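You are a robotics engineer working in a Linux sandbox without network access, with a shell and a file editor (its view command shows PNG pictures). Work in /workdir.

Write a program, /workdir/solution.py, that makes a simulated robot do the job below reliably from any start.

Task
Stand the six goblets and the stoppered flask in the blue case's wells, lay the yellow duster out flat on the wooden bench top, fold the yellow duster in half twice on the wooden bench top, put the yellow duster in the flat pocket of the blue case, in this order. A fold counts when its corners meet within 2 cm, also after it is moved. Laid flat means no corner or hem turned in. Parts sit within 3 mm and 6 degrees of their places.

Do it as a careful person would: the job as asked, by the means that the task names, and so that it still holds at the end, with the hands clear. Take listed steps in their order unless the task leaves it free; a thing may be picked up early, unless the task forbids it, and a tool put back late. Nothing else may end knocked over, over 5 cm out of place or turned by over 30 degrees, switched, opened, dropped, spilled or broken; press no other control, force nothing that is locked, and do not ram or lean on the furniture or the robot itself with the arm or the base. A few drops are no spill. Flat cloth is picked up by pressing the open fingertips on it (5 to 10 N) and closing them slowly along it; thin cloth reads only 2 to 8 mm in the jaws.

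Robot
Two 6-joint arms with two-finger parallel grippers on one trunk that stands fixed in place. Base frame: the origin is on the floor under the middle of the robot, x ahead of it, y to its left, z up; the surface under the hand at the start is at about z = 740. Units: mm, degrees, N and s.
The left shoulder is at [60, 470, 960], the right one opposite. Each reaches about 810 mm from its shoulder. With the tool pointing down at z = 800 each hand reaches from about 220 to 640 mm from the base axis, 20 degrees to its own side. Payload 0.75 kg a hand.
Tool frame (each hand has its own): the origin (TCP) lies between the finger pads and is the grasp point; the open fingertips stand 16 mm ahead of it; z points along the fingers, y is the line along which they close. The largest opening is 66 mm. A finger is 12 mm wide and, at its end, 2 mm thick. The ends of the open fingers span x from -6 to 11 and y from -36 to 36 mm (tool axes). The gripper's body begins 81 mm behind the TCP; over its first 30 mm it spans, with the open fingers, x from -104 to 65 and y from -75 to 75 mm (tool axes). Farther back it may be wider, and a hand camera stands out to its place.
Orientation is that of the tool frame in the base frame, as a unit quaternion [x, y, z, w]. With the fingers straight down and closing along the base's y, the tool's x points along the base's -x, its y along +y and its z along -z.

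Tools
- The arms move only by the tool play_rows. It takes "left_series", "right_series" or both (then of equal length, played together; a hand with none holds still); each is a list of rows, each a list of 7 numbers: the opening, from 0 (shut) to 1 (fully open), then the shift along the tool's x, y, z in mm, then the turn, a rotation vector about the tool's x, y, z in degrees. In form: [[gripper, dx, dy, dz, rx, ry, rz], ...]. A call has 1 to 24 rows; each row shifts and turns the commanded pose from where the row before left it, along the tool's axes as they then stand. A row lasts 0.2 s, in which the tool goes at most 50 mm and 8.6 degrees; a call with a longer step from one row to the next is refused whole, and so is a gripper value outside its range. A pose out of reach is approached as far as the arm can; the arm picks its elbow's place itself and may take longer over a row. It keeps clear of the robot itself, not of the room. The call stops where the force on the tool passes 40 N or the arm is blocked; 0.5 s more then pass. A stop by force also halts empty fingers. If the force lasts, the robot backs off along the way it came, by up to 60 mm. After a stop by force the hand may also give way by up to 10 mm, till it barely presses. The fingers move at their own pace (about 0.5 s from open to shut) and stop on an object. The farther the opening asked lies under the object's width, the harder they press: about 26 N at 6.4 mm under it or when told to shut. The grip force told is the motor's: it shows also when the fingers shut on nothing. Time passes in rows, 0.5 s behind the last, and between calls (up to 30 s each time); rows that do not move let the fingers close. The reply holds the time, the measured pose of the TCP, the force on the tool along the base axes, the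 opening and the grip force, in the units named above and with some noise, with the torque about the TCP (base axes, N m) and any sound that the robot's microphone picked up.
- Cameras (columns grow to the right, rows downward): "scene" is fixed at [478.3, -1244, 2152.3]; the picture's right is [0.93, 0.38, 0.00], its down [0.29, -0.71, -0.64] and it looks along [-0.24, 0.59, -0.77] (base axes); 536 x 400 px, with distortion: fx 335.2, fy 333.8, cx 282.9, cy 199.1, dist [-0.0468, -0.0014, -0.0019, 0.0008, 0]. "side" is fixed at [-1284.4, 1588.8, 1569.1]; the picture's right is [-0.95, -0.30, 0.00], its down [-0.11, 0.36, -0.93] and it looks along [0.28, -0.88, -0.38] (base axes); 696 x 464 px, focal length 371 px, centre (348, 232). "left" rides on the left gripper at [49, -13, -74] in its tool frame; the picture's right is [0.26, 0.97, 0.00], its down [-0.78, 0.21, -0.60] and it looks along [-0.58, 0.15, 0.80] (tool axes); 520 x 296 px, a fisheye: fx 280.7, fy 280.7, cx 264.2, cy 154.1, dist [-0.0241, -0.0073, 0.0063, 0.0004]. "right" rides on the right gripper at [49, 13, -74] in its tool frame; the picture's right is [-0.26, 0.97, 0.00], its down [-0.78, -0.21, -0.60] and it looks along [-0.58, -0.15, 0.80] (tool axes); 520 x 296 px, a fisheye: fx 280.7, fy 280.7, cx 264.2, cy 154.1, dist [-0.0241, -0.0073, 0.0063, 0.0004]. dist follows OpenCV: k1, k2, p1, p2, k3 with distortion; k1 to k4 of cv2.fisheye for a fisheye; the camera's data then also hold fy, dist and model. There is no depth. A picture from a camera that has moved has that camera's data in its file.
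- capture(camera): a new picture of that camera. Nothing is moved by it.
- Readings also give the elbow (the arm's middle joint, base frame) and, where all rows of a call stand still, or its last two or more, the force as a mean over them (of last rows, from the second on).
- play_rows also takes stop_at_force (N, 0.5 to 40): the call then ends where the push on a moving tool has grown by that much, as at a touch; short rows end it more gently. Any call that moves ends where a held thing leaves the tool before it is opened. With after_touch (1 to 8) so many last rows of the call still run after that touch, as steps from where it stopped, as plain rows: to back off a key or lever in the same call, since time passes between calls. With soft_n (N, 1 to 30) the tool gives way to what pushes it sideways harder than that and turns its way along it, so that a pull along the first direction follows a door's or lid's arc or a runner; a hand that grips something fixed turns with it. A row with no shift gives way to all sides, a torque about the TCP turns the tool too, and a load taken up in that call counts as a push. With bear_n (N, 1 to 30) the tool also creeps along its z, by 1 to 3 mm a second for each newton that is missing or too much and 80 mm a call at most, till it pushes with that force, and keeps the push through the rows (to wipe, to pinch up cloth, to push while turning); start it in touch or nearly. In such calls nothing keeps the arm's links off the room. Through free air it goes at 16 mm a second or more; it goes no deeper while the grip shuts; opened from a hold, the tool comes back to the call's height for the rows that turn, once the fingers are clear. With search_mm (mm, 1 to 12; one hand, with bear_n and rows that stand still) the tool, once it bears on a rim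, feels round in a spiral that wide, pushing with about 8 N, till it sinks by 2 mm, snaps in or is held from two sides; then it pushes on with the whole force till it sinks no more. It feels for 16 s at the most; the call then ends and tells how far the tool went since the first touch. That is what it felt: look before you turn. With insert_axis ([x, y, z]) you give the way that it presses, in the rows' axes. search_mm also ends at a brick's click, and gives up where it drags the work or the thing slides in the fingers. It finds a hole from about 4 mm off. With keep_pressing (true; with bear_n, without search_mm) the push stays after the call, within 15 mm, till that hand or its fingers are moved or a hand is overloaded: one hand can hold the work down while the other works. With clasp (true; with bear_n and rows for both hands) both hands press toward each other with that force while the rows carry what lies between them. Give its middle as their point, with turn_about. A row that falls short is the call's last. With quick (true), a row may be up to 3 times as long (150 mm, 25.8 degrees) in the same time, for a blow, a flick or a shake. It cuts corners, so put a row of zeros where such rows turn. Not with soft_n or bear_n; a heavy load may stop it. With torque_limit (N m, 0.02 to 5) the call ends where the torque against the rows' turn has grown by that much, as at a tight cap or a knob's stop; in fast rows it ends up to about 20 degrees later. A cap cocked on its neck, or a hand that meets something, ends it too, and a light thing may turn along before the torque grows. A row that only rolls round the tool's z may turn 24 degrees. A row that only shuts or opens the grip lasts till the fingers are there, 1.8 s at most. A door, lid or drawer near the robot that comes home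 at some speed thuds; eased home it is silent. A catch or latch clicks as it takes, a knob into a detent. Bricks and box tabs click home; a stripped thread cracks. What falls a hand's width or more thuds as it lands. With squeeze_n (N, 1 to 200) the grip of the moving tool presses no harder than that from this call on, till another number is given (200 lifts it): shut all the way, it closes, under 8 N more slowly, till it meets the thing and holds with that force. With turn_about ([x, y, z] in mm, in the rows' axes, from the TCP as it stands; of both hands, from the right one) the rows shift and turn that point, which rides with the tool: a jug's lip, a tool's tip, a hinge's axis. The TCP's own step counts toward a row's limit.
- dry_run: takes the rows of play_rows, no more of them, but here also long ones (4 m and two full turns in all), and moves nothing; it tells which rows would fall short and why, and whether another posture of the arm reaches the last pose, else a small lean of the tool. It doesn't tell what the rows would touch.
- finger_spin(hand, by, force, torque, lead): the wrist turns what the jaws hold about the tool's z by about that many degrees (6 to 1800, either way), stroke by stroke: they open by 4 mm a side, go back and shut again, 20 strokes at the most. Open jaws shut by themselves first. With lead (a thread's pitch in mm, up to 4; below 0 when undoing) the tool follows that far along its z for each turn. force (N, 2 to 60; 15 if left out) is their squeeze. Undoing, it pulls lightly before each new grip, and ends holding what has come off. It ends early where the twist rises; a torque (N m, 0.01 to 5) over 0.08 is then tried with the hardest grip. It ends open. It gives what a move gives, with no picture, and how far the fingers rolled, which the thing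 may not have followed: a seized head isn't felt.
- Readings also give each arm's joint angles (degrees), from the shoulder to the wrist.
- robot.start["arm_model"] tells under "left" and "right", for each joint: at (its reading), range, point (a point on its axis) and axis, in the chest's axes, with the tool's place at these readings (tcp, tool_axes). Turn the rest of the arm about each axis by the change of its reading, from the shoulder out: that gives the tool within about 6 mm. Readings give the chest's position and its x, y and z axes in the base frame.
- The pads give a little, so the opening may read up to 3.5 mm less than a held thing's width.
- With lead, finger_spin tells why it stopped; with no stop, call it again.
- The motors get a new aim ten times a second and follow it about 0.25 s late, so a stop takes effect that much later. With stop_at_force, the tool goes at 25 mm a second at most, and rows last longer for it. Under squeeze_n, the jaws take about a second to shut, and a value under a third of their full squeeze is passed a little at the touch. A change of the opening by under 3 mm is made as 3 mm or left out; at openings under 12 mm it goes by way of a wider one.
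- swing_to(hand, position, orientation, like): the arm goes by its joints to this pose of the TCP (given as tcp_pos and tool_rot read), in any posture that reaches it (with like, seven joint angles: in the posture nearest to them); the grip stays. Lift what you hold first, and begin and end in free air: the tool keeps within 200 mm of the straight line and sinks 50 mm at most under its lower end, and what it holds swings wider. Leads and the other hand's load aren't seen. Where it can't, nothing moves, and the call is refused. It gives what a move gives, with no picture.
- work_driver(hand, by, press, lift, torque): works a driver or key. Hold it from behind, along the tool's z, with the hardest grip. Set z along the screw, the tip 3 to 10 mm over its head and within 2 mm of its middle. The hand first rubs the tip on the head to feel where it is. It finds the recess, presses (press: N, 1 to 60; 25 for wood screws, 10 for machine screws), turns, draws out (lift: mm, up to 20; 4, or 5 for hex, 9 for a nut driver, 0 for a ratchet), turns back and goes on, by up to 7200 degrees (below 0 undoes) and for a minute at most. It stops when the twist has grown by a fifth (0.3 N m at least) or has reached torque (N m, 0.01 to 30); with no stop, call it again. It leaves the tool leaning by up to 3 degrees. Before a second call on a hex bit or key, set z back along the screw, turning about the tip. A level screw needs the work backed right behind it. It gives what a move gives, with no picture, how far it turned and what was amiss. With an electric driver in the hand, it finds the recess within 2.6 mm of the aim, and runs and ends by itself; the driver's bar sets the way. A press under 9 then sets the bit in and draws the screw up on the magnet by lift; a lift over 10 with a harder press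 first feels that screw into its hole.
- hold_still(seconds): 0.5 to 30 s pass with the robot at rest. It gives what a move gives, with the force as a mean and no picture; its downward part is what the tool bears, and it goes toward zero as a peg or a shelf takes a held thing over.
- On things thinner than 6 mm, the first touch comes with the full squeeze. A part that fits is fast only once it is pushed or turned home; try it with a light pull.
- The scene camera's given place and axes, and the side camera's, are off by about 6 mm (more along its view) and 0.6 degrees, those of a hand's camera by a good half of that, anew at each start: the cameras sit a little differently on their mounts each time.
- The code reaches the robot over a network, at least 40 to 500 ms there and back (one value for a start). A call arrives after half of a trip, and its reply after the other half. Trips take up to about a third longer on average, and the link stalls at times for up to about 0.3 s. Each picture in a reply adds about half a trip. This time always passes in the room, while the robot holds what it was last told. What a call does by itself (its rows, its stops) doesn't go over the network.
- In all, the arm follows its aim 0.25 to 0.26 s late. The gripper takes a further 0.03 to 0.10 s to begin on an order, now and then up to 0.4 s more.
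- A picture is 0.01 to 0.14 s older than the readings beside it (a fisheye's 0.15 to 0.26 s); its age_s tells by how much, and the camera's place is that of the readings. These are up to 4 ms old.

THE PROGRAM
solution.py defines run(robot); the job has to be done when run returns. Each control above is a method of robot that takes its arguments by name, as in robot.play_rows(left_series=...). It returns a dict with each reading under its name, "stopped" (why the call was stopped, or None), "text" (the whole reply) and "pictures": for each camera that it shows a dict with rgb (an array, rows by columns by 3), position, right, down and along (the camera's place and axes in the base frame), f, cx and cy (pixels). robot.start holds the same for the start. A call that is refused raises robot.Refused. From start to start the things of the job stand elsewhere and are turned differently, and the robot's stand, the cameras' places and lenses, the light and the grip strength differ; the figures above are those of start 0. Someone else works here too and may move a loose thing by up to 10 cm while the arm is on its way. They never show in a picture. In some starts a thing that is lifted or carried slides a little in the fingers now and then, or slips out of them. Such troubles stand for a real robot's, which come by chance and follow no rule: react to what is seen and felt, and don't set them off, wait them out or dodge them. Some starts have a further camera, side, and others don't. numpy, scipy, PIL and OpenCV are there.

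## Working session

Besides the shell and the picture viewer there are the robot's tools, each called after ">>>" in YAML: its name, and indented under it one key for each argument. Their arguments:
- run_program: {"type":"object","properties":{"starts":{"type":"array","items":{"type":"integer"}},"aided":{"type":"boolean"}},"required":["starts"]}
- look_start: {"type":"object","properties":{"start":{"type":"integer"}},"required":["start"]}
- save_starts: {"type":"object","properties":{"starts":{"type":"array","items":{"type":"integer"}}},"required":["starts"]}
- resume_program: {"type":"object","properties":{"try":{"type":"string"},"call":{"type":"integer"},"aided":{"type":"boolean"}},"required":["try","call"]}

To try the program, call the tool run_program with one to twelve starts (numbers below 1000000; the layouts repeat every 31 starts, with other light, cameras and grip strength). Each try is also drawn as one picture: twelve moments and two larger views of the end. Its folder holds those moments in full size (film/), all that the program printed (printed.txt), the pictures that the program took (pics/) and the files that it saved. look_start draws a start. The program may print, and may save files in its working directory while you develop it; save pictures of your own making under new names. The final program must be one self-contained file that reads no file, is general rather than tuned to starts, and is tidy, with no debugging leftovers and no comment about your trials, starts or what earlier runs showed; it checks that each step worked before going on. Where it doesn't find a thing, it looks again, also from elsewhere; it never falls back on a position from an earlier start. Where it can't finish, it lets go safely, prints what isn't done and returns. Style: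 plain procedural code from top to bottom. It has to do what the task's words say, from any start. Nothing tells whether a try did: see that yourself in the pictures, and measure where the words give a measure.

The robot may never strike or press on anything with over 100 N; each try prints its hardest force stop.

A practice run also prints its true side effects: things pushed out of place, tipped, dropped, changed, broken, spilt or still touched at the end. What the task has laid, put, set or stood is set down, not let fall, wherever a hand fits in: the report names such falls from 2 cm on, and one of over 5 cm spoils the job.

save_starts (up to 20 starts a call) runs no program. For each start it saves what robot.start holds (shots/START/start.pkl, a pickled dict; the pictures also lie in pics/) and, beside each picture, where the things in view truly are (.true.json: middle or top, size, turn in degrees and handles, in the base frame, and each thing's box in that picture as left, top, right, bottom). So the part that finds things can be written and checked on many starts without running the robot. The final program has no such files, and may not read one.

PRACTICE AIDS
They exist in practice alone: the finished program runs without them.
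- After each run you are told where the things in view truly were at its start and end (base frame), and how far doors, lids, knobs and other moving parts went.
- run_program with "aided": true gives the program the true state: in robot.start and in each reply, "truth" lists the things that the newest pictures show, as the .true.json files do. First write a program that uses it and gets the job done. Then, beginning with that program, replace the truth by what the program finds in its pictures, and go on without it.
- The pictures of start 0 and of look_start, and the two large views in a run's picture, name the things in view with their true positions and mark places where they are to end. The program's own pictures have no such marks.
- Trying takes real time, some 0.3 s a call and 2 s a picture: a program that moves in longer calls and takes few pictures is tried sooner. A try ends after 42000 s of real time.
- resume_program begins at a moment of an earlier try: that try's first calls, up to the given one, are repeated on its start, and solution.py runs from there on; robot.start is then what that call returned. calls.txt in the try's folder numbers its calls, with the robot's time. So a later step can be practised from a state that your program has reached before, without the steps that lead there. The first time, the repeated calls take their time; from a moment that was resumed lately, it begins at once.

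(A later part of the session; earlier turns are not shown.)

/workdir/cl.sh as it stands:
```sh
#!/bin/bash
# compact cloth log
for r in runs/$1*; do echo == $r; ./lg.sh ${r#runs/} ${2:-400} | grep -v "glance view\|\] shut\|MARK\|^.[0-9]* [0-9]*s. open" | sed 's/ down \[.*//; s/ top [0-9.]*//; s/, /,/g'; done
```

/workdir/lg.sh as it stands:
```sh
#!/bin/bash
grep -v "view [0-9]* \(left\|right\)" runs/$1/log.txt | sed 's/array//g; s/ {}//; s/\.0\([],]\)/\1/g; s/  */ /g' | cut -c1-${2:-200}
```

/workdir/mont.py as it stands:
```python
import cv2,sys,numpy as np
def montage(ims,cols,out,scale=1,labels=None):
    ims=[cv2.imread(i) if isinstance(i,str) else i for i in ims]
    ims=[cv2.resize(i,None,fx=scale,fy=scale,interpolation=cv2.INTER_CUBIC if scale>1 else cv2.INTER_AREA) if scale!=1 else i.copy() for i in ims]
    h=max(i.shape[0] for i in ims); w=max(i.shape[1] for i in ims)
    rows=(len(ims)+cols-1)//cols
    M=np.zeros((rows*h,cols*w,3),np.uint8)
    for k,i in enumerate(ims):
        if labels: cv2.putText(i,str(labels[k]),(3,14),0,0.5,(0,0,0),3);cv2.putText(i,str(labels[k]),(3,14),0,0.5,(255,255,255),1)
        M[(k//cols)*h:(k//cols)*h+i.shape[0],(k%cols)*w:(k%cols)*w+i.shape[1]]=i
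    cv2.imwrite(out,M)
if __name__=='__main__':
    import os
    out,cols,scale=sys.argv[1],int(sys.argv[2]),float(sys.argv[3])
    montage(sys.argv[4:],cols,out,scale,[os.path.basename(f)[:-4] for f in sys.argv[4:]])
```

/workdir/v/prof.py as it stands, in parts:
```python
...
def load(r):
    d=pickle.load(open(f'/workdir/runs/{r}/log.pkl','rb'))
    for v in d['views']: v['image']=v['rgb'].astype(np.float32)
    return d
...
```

```bash
cd /workdir && ./cl.sh 059_start13 | cut -c1-190; ./cl.sh 059_start3 | grep -v "map view\|\] drag\| then " | cut -c1-190
```

```text
== runs/059_start13
[30 42s] map view 11 n 1 area 19441.0 open 0.25
[30 42s] flat? 19441 sides [157. 139. 110. 196.] dents [15. 5.1 26.1 14.9] hollow 17.0 doubt 0
[30 42s] SPREAD
[34 52s] pinch left [519. 288. 744.] yaw 37 tilt 0
[45 81s] lowest [ 366. 55. 1137.] 1136.0 stem [ 361. 82. 1156.] 117
[45 81s] truth open 0.13 corners [[378,152,1248],[382,149,1372],[459,160,1181],[372,90,1113]] sides [124,206,131,149,105,266]
[50 94s] corners in tool [[-11,33,125],[-102,23,210],[71,-44,116],[54,-10,-4]] 1.4
[54 106s] draped open 0.34 corners [[366,181,749],[450,248,787],[280,198,741],[356,6,831]] sides [114,183,225,194,88,263]
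[57 113s] stopped: out of reach
[58 113s] tail [279. 195.] held [392. 36. 830.] (([280.,196.]),85,-26,[117,64])
[60 116s] stopped: out of reach
[61 116s] stopped: out of reach
[62 118s] pinch left [305. 194. 744.] yaw -37 tilt 0
[64 125s] stopped: stopped in row 15 (left hand): the force on the tool passed its limit at 40 N (the readings are from after the stop) (hand on the other arm); the commanded pose is now the
[65 126s] MISHAP a pinch missed
[66 126s] mishap open 0.4 corners [[365,183,752],[442,262,743],[281,199,741],[347,1,768]] sides [111,173,210,184,86,279]
[74 144s] map view 16 n 1 area 33051.0 open 0.4
[74 144s] flat? 33051 sides [198. 242. 207. 238.] dents [ 6.3 121.6 13.5 5.4] hollow 86.7 doubt 0
[74 144s] SPREAD
[78 152s] pinch left [454. 224. 744.] yaw -98 tilt 0
[89 180s] lowest [ 317. 137. 1167.] 1166.0 stem [ 319. 135. 1187.] 104
[89 180s] truth open 0.12 corners [[389,76,1245],[385,180,1372],[396,61,1224],[314,133,1156]] sides [164,190,129,130,27,232]
[96 192s] lowest [ 383. 130. 1110.] 1109.0 stem [ 393. 125. 1130.] 460
[96 192s] truth open 0.11 corners [[449,92,1173],[445,186,1312],[459,76,1151],[380,125,1089]] sides [168,195,112,114,29,240]
[101 204s] corners in tool [[-53,-79,43],[-105,-33,196],[-44,-96,21],[8,1,-14]] 1.4
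[104 215s] draped open 0.32 corners [[313,207,741],[450,247,805],[291,166,741],[381,25,846]] sides [156,190,197,221,47,236]
[107 220s] stopped: out of reach
[108 220s] tail [290. 163.] held [381. 32. 815.] (([309.,205.]),94,-29,[34,109])
[108 220s] MISHAP no corner trails behind the draped duster
[109 220s] mishap open 0.37 corners [[310,206,741],[458,242,760],[291,165,741],[381,25,846]] sides [153,185,197,221,45,246]
[120 246s] map view 24 n 1 area 20347.0 open 0.28
[120 246s] flat? 20347 sides [123. 221. 113. 224.] dents [50.5 10.2 26.7 47.4] hollow 41.0 doubt 0
[120 246s] SPREAD
[124 256s] pinch left [355. 65. 744.] yaw 26 tilt 0
[135 284s] lowest [ 351. 169. 1172.] 1169.0 stem [ 363. 156. 1190.] 827
[135 284s] truth open 0.16 corners [[361,127,1256],[351,158,1140],[386,140,1191],[394,99,1363]] sides [120,64,177,115,71,235]
[142 296s] lowest [ 390. 156. 1087.] 1085.0 stem [ 387. 153. 1106.] 617
[142 296s] truth open 0.16 corners [[384,109,1186],[365,133,1068],[403,124,1114],[415,79,1282]] sides [122,60,174,105,76,226]
[147 308s] corners in tool [[-85,-24,31],[21,-5,-37],[-17,-35,-1],[-164,-65,89]] 1.7
[150 320s] draped open 0.25 corners [[402,96,787],[386,10,876],[339,85,741],[458,135,779]] sides [125,161,135,69,79,174]
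[153 326s] stopped: out of reach
[154 326s] tail [318. 104.] held [382. 30. 824.] (([317.,103.]),97,-12,[34,99])
[154 326s] anchor refused it found no way there; nothing moved
[155 328s] stopped: out of reach
[155 328s] anchor refused it found no way there; nothing moved
[156 329s] stopped: out of reach
[157 330s] stopped: out of reach
[158 332s] pinch left [341. 109. 744.] yaw -35 tilt 0
[160 336s] stopped: out of reach
[161 337s] MISHAP a pinch missed
[162 337s] mishap open 0.25 corners [[403,75,764],[378,14,867],[334,84,741],[472,114,743]] sides [122,151,141,82,73,185]
[172 361s] map view 32 n 1 area 15761.0 open 0.19
[172 361s] flat? 15761 sides [141. 125. 134. 109.] dents [ 3.5 4.4 7.9 13.4] hollow 8.4 doubt 0
[172 361s] SPREAD
[172 361s] File "solution.py",line 2552,in run | File "solution.py",line 2621,in main | File "solution.py",line 1715,in see_to_duster | File "solution.py",line 2608,in dev_budget | <run_path
[172 361s] real time 937
== runs/059_start3
[32 54s] flat? 22039 sides [144. 163. 200. 161.] dents [ 6.9 23.5 20. 69.8] hollow 52.2 doubt 0
[32 54s] SPREAD
[36 64s] pinch left [477. 295. 744.] yaw -5 tilt 0
[47 97s] lowest [ 408. 134. 1137.] 1136.0 stem [ 404. 141. 1157.] 697
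[47 97s] truth open 0.11 corners [[332,119,1355],[360,157,1250],[410,131,1126],[379,90,1276]] sides [115,136,158,97,242,75]
[61 131s] lowest [ 398. 125. 1138.] 1136.0 stem [ 398. 140. 1157.] 471
[61 131s] truth open 0.11 corners [[327,124,1358],[360,163,1252],[397,119,1128],[374,93,1280]] sides [118,137,156,96,240,77]
[66 144s] corners in tool [[-178,62,116],[-64,46,80],[-2,-2,-28],[-124,1,59]] 1.5
[69 155s] draped open 0.27 corners [[394,337,802],[355,291,741],[394,130,873],[459,197,742]] sides [85,212,161,166,219,140]
[73 163s] tail [343. 285.] held [391. 132. 827.] (([343.,284.]),102,-13,[99,74])
[77 173s] pinch left [367. 286. 744.] yaw -64 tilt 0
[82 193s] stretch [ 2.5 26.6 -2.3] span 173 [(2.1,([ 5.7,-3.8,2.1])),(1.5,([13.3,22.5,6.2]))]
[83 198s] stretch [ 0.2 31.3 0.4] span 205 [(2.1,([ 8.9,-5. ,4.5])),(1.5,([10.8,18.4,4.8]))]
[84 202s] stretch [ 0.8 30.2 0.3] span 235 [(2.1,([ 8.6,-3.9,4.3])),(1.5,([ 8.9,15.3,3.8]))]
[87 204s] hung 234 open 0.14 corners [[365,388,843],[339,377,1061],[337,136,1119],[377,129,871]] sides [220,248,251,261,375,315]
[97 233s] flat? 70594 sides [270. 280. 272. 262.] dents [12.4 5.3 7.4 11.1] hollow 23.2 doubt 0
[106 256s] ironed open 0.95 corners [[525,426,747],[253,423,741],[231,171,741],[501,152,744]] sides [272,254,270,276,390,368]
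[106 256s] flat? 74316 sides [255. 281. 280. 266.] dents [1.3 1.6 7.9 5.7] hollow 4.0 doubt 0
[114 277s] ironed open 0.97 corners [[591,459,747],[321,474,741],[286,215,741],[554,185,744]] sides [270,261,270,276,391,371]
[114 277s] flat? 75678 sides [272. 280. 277. 270.] dents [2.5 2.6 5.3 3.8] hollow 3.4 doubt 0
[114 277s] flat? 75678 sides [272. 280. 277. 270.] dents [2.5 2.6 5.3 3.8] hollow 3.4 doubt 0
[114 277s] FLAT open 0.97 corners [[591,459,747],[321,474,741],[286,215,741],[554,185,744]] sides [270,261,270,276,391,371]
[115 279s] frame [[285,219],[555,193],[596,470],[320,486]] goal [354. 266.] 86
[124 303s] frame [[209,119],[489,137],[487,410],[196,397]] goal [354. 266.] 86
[128 312s] pinch left [348. 390. 744.] yaw -89 tilt 0
[135 334s] pinch right [350. 142. 744.] yaw -270 tilt 32
[141 351s] stretch [ 2.5 18.4 0.4] span 259 [(2.1,([-0.9,-1.6,-0.5])),(1.5,([-0.7,-0.8,1.7]))]
[143 353s] skew 13.0 drift 36
[144 353s] hanging open 0.1 corners [[450,455,795],[428,447,818],[435,182,776],[457,182,783]] sides [33,268,23,273,274,269]
[152 376s] FOLD1 area 41416 sides [144,281,153,276] dents [1,6,6,10] open 0.53 corners [[416,421,747],[378,416,741],[416,145,741],[427,144,744]] APART [11,39]
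[155 381s] bench end 715 0.27292007 [ 401. 526. 1318.] board says 706.7300382585722
[155 381s] to end [ 4. 320.] -4
[163 402s] to end [ 0. 166.] 4
[175 445s] to end [ 0. 40.] 0
[182 458s] to end [0. 3.] -1
[182 458s] at end area 41416 sides [139,259,159,287] dents [47,45,300,332] open 0.52 corners [[434,734,723],[396,730,722],[419,463,741],[430,462,744]] APART [11,38]
[186 469s] MISHAP the clamp at the bench's end missed
[187 469s] mishap open 0.51 corners [[434,734,723],[396,730,721],[419,463,741],[430,462,744]] sides [38,269,11,273,273,271]
[197 495s] flat? 41829 sides [142. 275. 155. 292.] dents [ 8.6 4.6 6.7 10.8] hollow 8.4 doubt 0
[197 495s] SPREAD
[201 505s] pinch left [396. 483. 744.] yaw 4 tilt 0
[202 508s] stopped: stopped in row 8 (left hand): the held thing left the tool; the commanded pose is now the measured one
[213 534s] lowest [ 399. 133. 1051.] 1049.0 stem [ 401. 140. 1070.] 983
[213 534s] truth open 0.15 corners [[369,181,1158],[386,118,1045],[374,113,1157],[392,133,1402]] sides [130,113,246,250,68,357]
[227 567s] lowest [ 397. 129. 1048.] 1046.0 stem [ 400. 137. 1067.] 908
[227 567s] truth open 0.15 corners [[370,181,1157],[385,116,1043],[372,110,1155],[390,132,1401]] sides [132,113,248,250,71,358]
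[241 600s] lowest [ 402. 123. 1051.] 1049.0 stem [ 405. 132. 1070.] 954
[241 600s] truth open 0.15 corners [[369,175,1159],[390,109,1045],[371,108,1156],[390,131,1403]] sides [133,113,249,249,67,359]
[248 622s] MISHAP the hanging duster's lowest corner was missed
[249 622s] mishap open 0.15 corners [[370,174,1158],[390,108,1044],[371,108,1156],[390,130,1402]] sides [133,114,248,249,66,359]
[258 647s] flat? 24474 sides [214. 162. 202. 169.] dents [22.8 3.7 88.4 15.8] hollow 63.6 doubt 0
[258 647s] SPREAD
[262 659s] pinch left [497. 333. 744.] yaw 29 tilt 0
[273 690s] lowest [ 377. 126. 1117.] 1115.0 stem [ 374. 136. 1136.] 466
[273 690s] truth open 0.12 corners [[398,114,1257],[361,128,1104],[317,67,1237],[393,128,1416]] sides [158,153,204,160,95,314]
[278 703s] corners in tool [[-90,-30,91],[14,4,-27],[-134,13,15],[-200,-23,204]] 2.7
[281 715s] draped open 0.28 corners [[432,203,795],[379,102,858],[355,203,743],[462,314,806]] sides [130,155,167,115,93,233]
[285 722s] tail [310. 223.] held [388. 132. 827.] (([310.,223.]),99,-11,[40,189])
[288 730s] pinch left [334. 227. 744.] yaw -59 tilt 0
[290 740s] anchor refused it found no way there; nothing moved
[292 749s] stretch [ 1.7 26.5 -2.9] span 144 [(2.1,([ 6.2,-5. ,3.3])),(2.3,([ 0.2,1.5,-0.1]))]
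[293 753s] stretch [-0.8 19.4 0.6] span 163 [(2.1,([ 8.6,-6.7,4.8])),(2.5,([1.3,3.3,0.1]))]
[296 755s] hung 163 open 0.13 corners [[316,92,890],[329,104,1093],[334,268,1091],[384,283,855]] sides [204,164,242,206,268,302]
[298 762s] draped open 0.53 corners [[235,79,746],[378,103,856],[449,245,808],[300,282,766]] sides [182,166,159,213,278,215]
[302 772s] tail [233. 80.] held [387. 133. 825.] (([234.,78.]),93,38,[65,149])
[305 776s] tail [269. 269.] held [421. 112. 823.] (([273.,279.]),130,-37,[49,44])
[308 785s] pinch left [294. 268. 744.] yaw -102 tilt 0
[313 805s] stretch [ 4.9 29.5 -0.3] span 225 [(2.1,([ 5.3,-2.7,1.4])),(2.3,([ 2.4,4.5,-0.1]))]
[314 809s] stretch [-0. 19.7 0.3] span 245 [(2.1,([ 8.7,-3.7,3.3])),(2.3,([ 3. ,5.1,-0.1]))]
[317 811s] hung 244 open 0.22 corners [[289,244,922],[328,105,1093],[357,225,959],[351,405,1058]] sides [224,183,206,220,79,304]
[328 841s] flat? 27719 sides [172. 299. 115. 329.] dents [22.5 95.8 40.4 16. ] hollow 60.6 doubt 0
[328 841s] SPREAD
[328 841s] File "solution.py",line 2552,in run | File "solution.py",line 2621,in main | File "solution.py",line 1715,in see_to_duster | File "solution.py",line 2608,in dev_budget | <run_path
[328 841s] real time 2126
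```

```bash
cd /workdir && cat up.py | head -20; python3 - <<'E'
import pickle, numpy as np, cv2, re
import solution as S
rows=[]
for run in ('059_start4','059_start10','059_start13','059_start3'):
    d=pickle.load(open(f'runs/{run}/log.pkl','rb')); V=d['views']
    k=min(d['shown']); m=d['shown'][k][60:340,60:340]
    ims=[cv2.resize(m,(296,296))]
    for v in V[k+1:k+4]:
        im=v['rgb'][::-1,::-1][:,110:410]; ims.append(im)
    rows.append(np.hstack(ims))
cv2.imwrite('v/a.png',np.vstack(rows)[...,::-1])
E
```

```text
import pickle,numpy as np,cv2,sys
from mont import montage
# up.py RUN cols scale [ids] : views turned upright (+ maps) -> v/a.png
L=pickle.load(open('/workdir/runs/%s/log.pkl'%sys.argv[1],'rb')); V=L['views']; S=L.get('shown') or {}
if len(sys.argv)>4: V=[V[int(i)] for i in sys.argv[4].split(',')]
ims=[];lab=[]
for v in V:
    ims.append(v['rgb'][::-1,::-1,::-1].copy()); lab.append(str(v['id'])+v['hand'][0]+' c%d'%v['call'])
    if v['id'] in S: ims.append(cv2.resize(S[v['id']][:,:,::-1],(296,296),interpolation=cv2.INTER_AREA)); lab.append('map')
montage(ims,int(sys.argv[2]),'/workdir/v/a.png',float(sys.argv[3]),lab)
```

View /workdir/v/a.png

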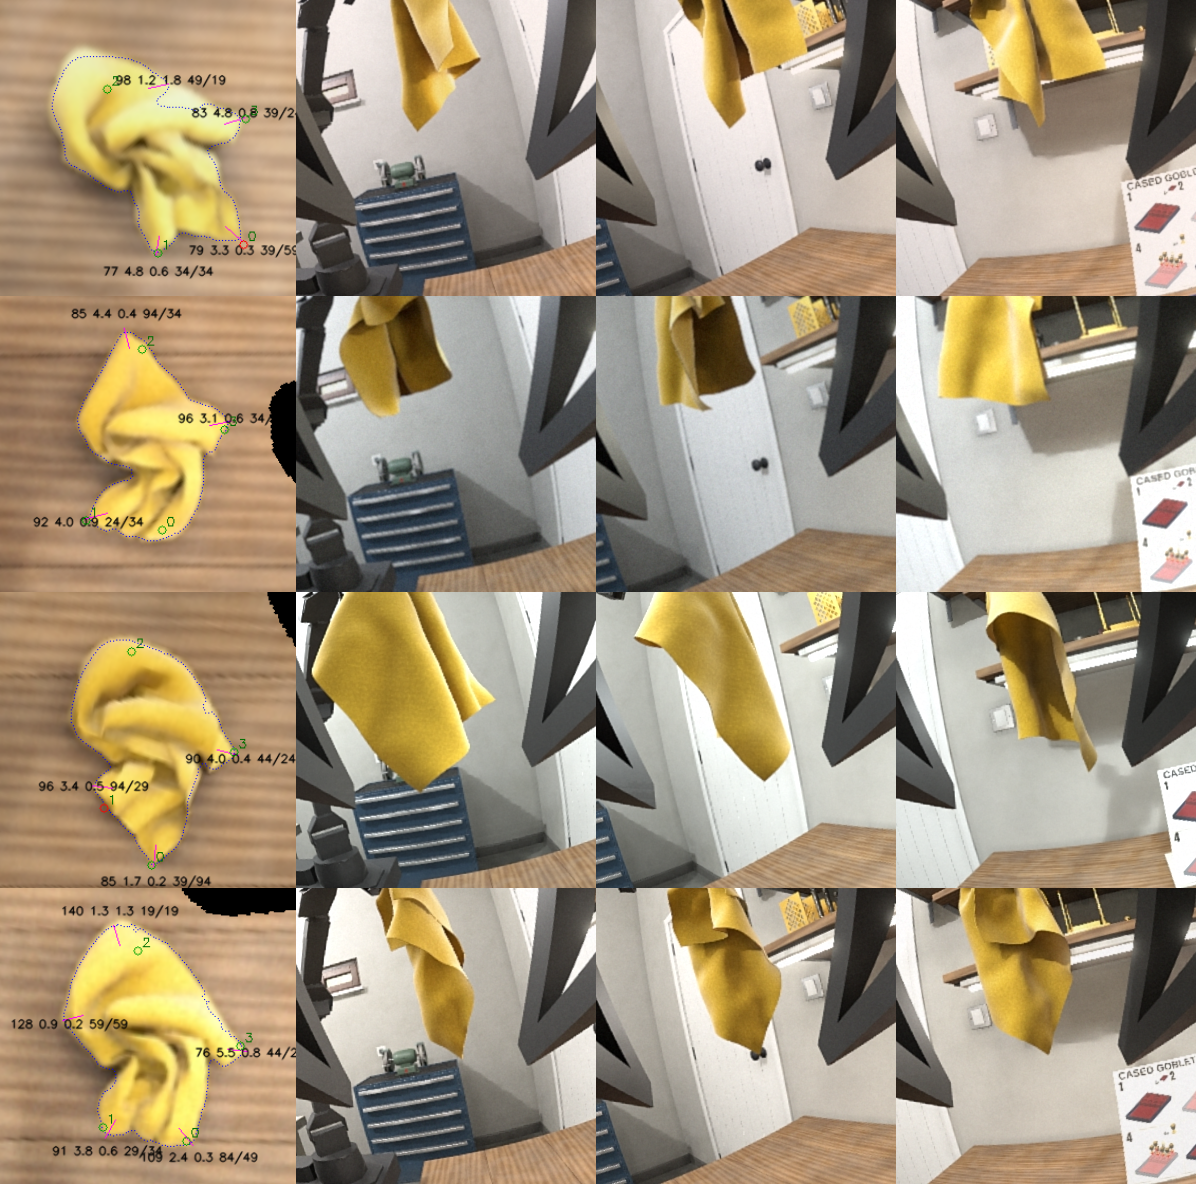

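```bash
cd /workdir
python3 - <<'E'
import pickle, numpy as np, cv2
d=pickle.load(open('runs/059_start3/log.pkl','rb')); S=d['shown']; V=d['views']
ks=[k for k in S if 90<V[k]['call']<185]; print([(k,V[k]['call']) for k in ks])
ks=[ks[i] for i in (0,2,3,4,len(ks)-1)]
ims=[S[k] for k in ks]
f=[v for v in V if v['call']<=183][-1]; ims.append(cv2.resize(f['rgb'][:,110:406],(400,400)))
cv2.imwrite('v/a.png',np.vstack([np.hstack(ims[:3]),np.hstack(ims[3:])])[...,::-1])
E
ls runs/059_start3/pics | grep scene.png | tr '\n' ' '
```

```text
[(21, 97), (22, 106), (23, 114), (24, 124), (25, 152), (27, 163), (29, 175), (30, 182)]
000_scene.png 084_scene.png 088_scene.png 110_scene.png 176_scene.png 224_scene.png 291_scene.png 322_scene.png 325_scene.png 342_scene.png 344_scene.png 364_scene.png 
```

View /workdir/v/a.png

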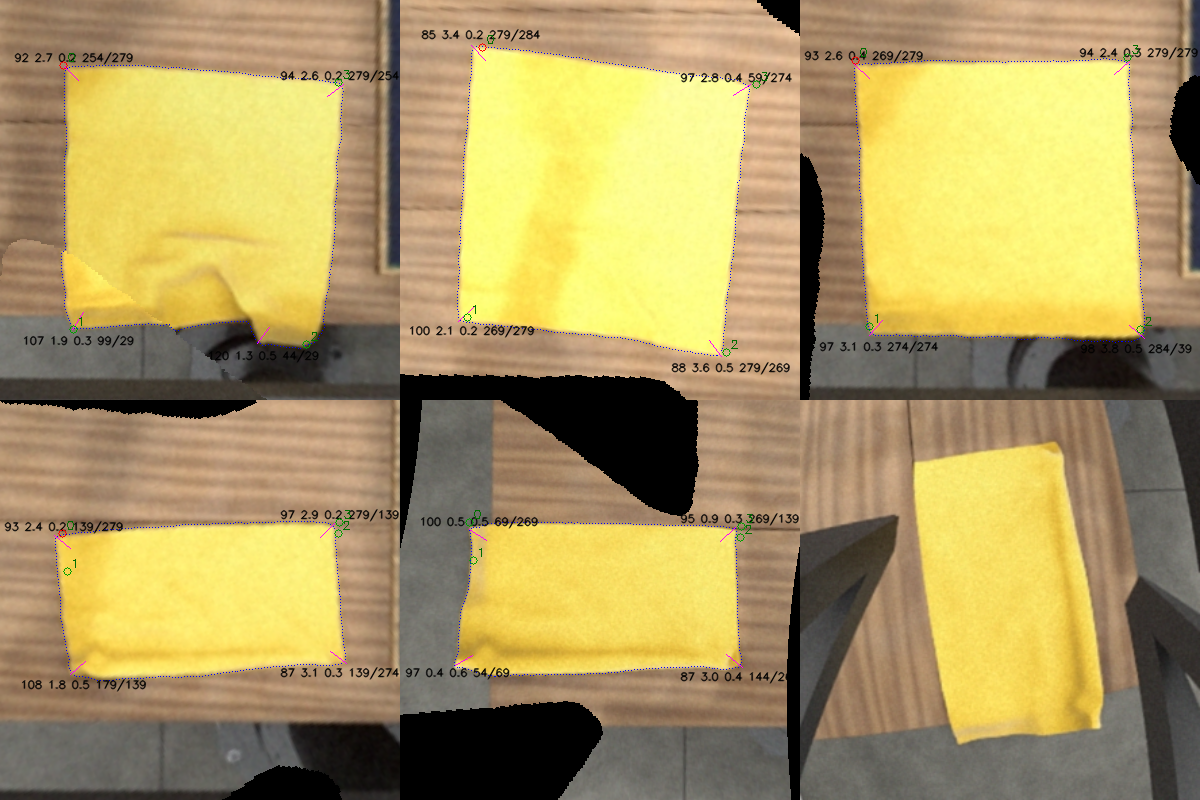

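```bash
cd /workdir; wc -l src/*.py
```

```text
   428 src/a_core.py
   340 src/b_see.py
    71 src/c_room.py
   189 src/d_cloth_see.py
   199 src/e_cloth.py
   252 src/f_flat.py
   158 src/f_fold.py
    88 src/f_pack.py
   300 src/g_set_see.py
   420 src/h_set.py
     7 src/t_cloth.py
     7 src/t_lib.py
     8 src/t_pack.py
     5 src/t_set.py
   163 src/z_dev.py
  2635 total
```

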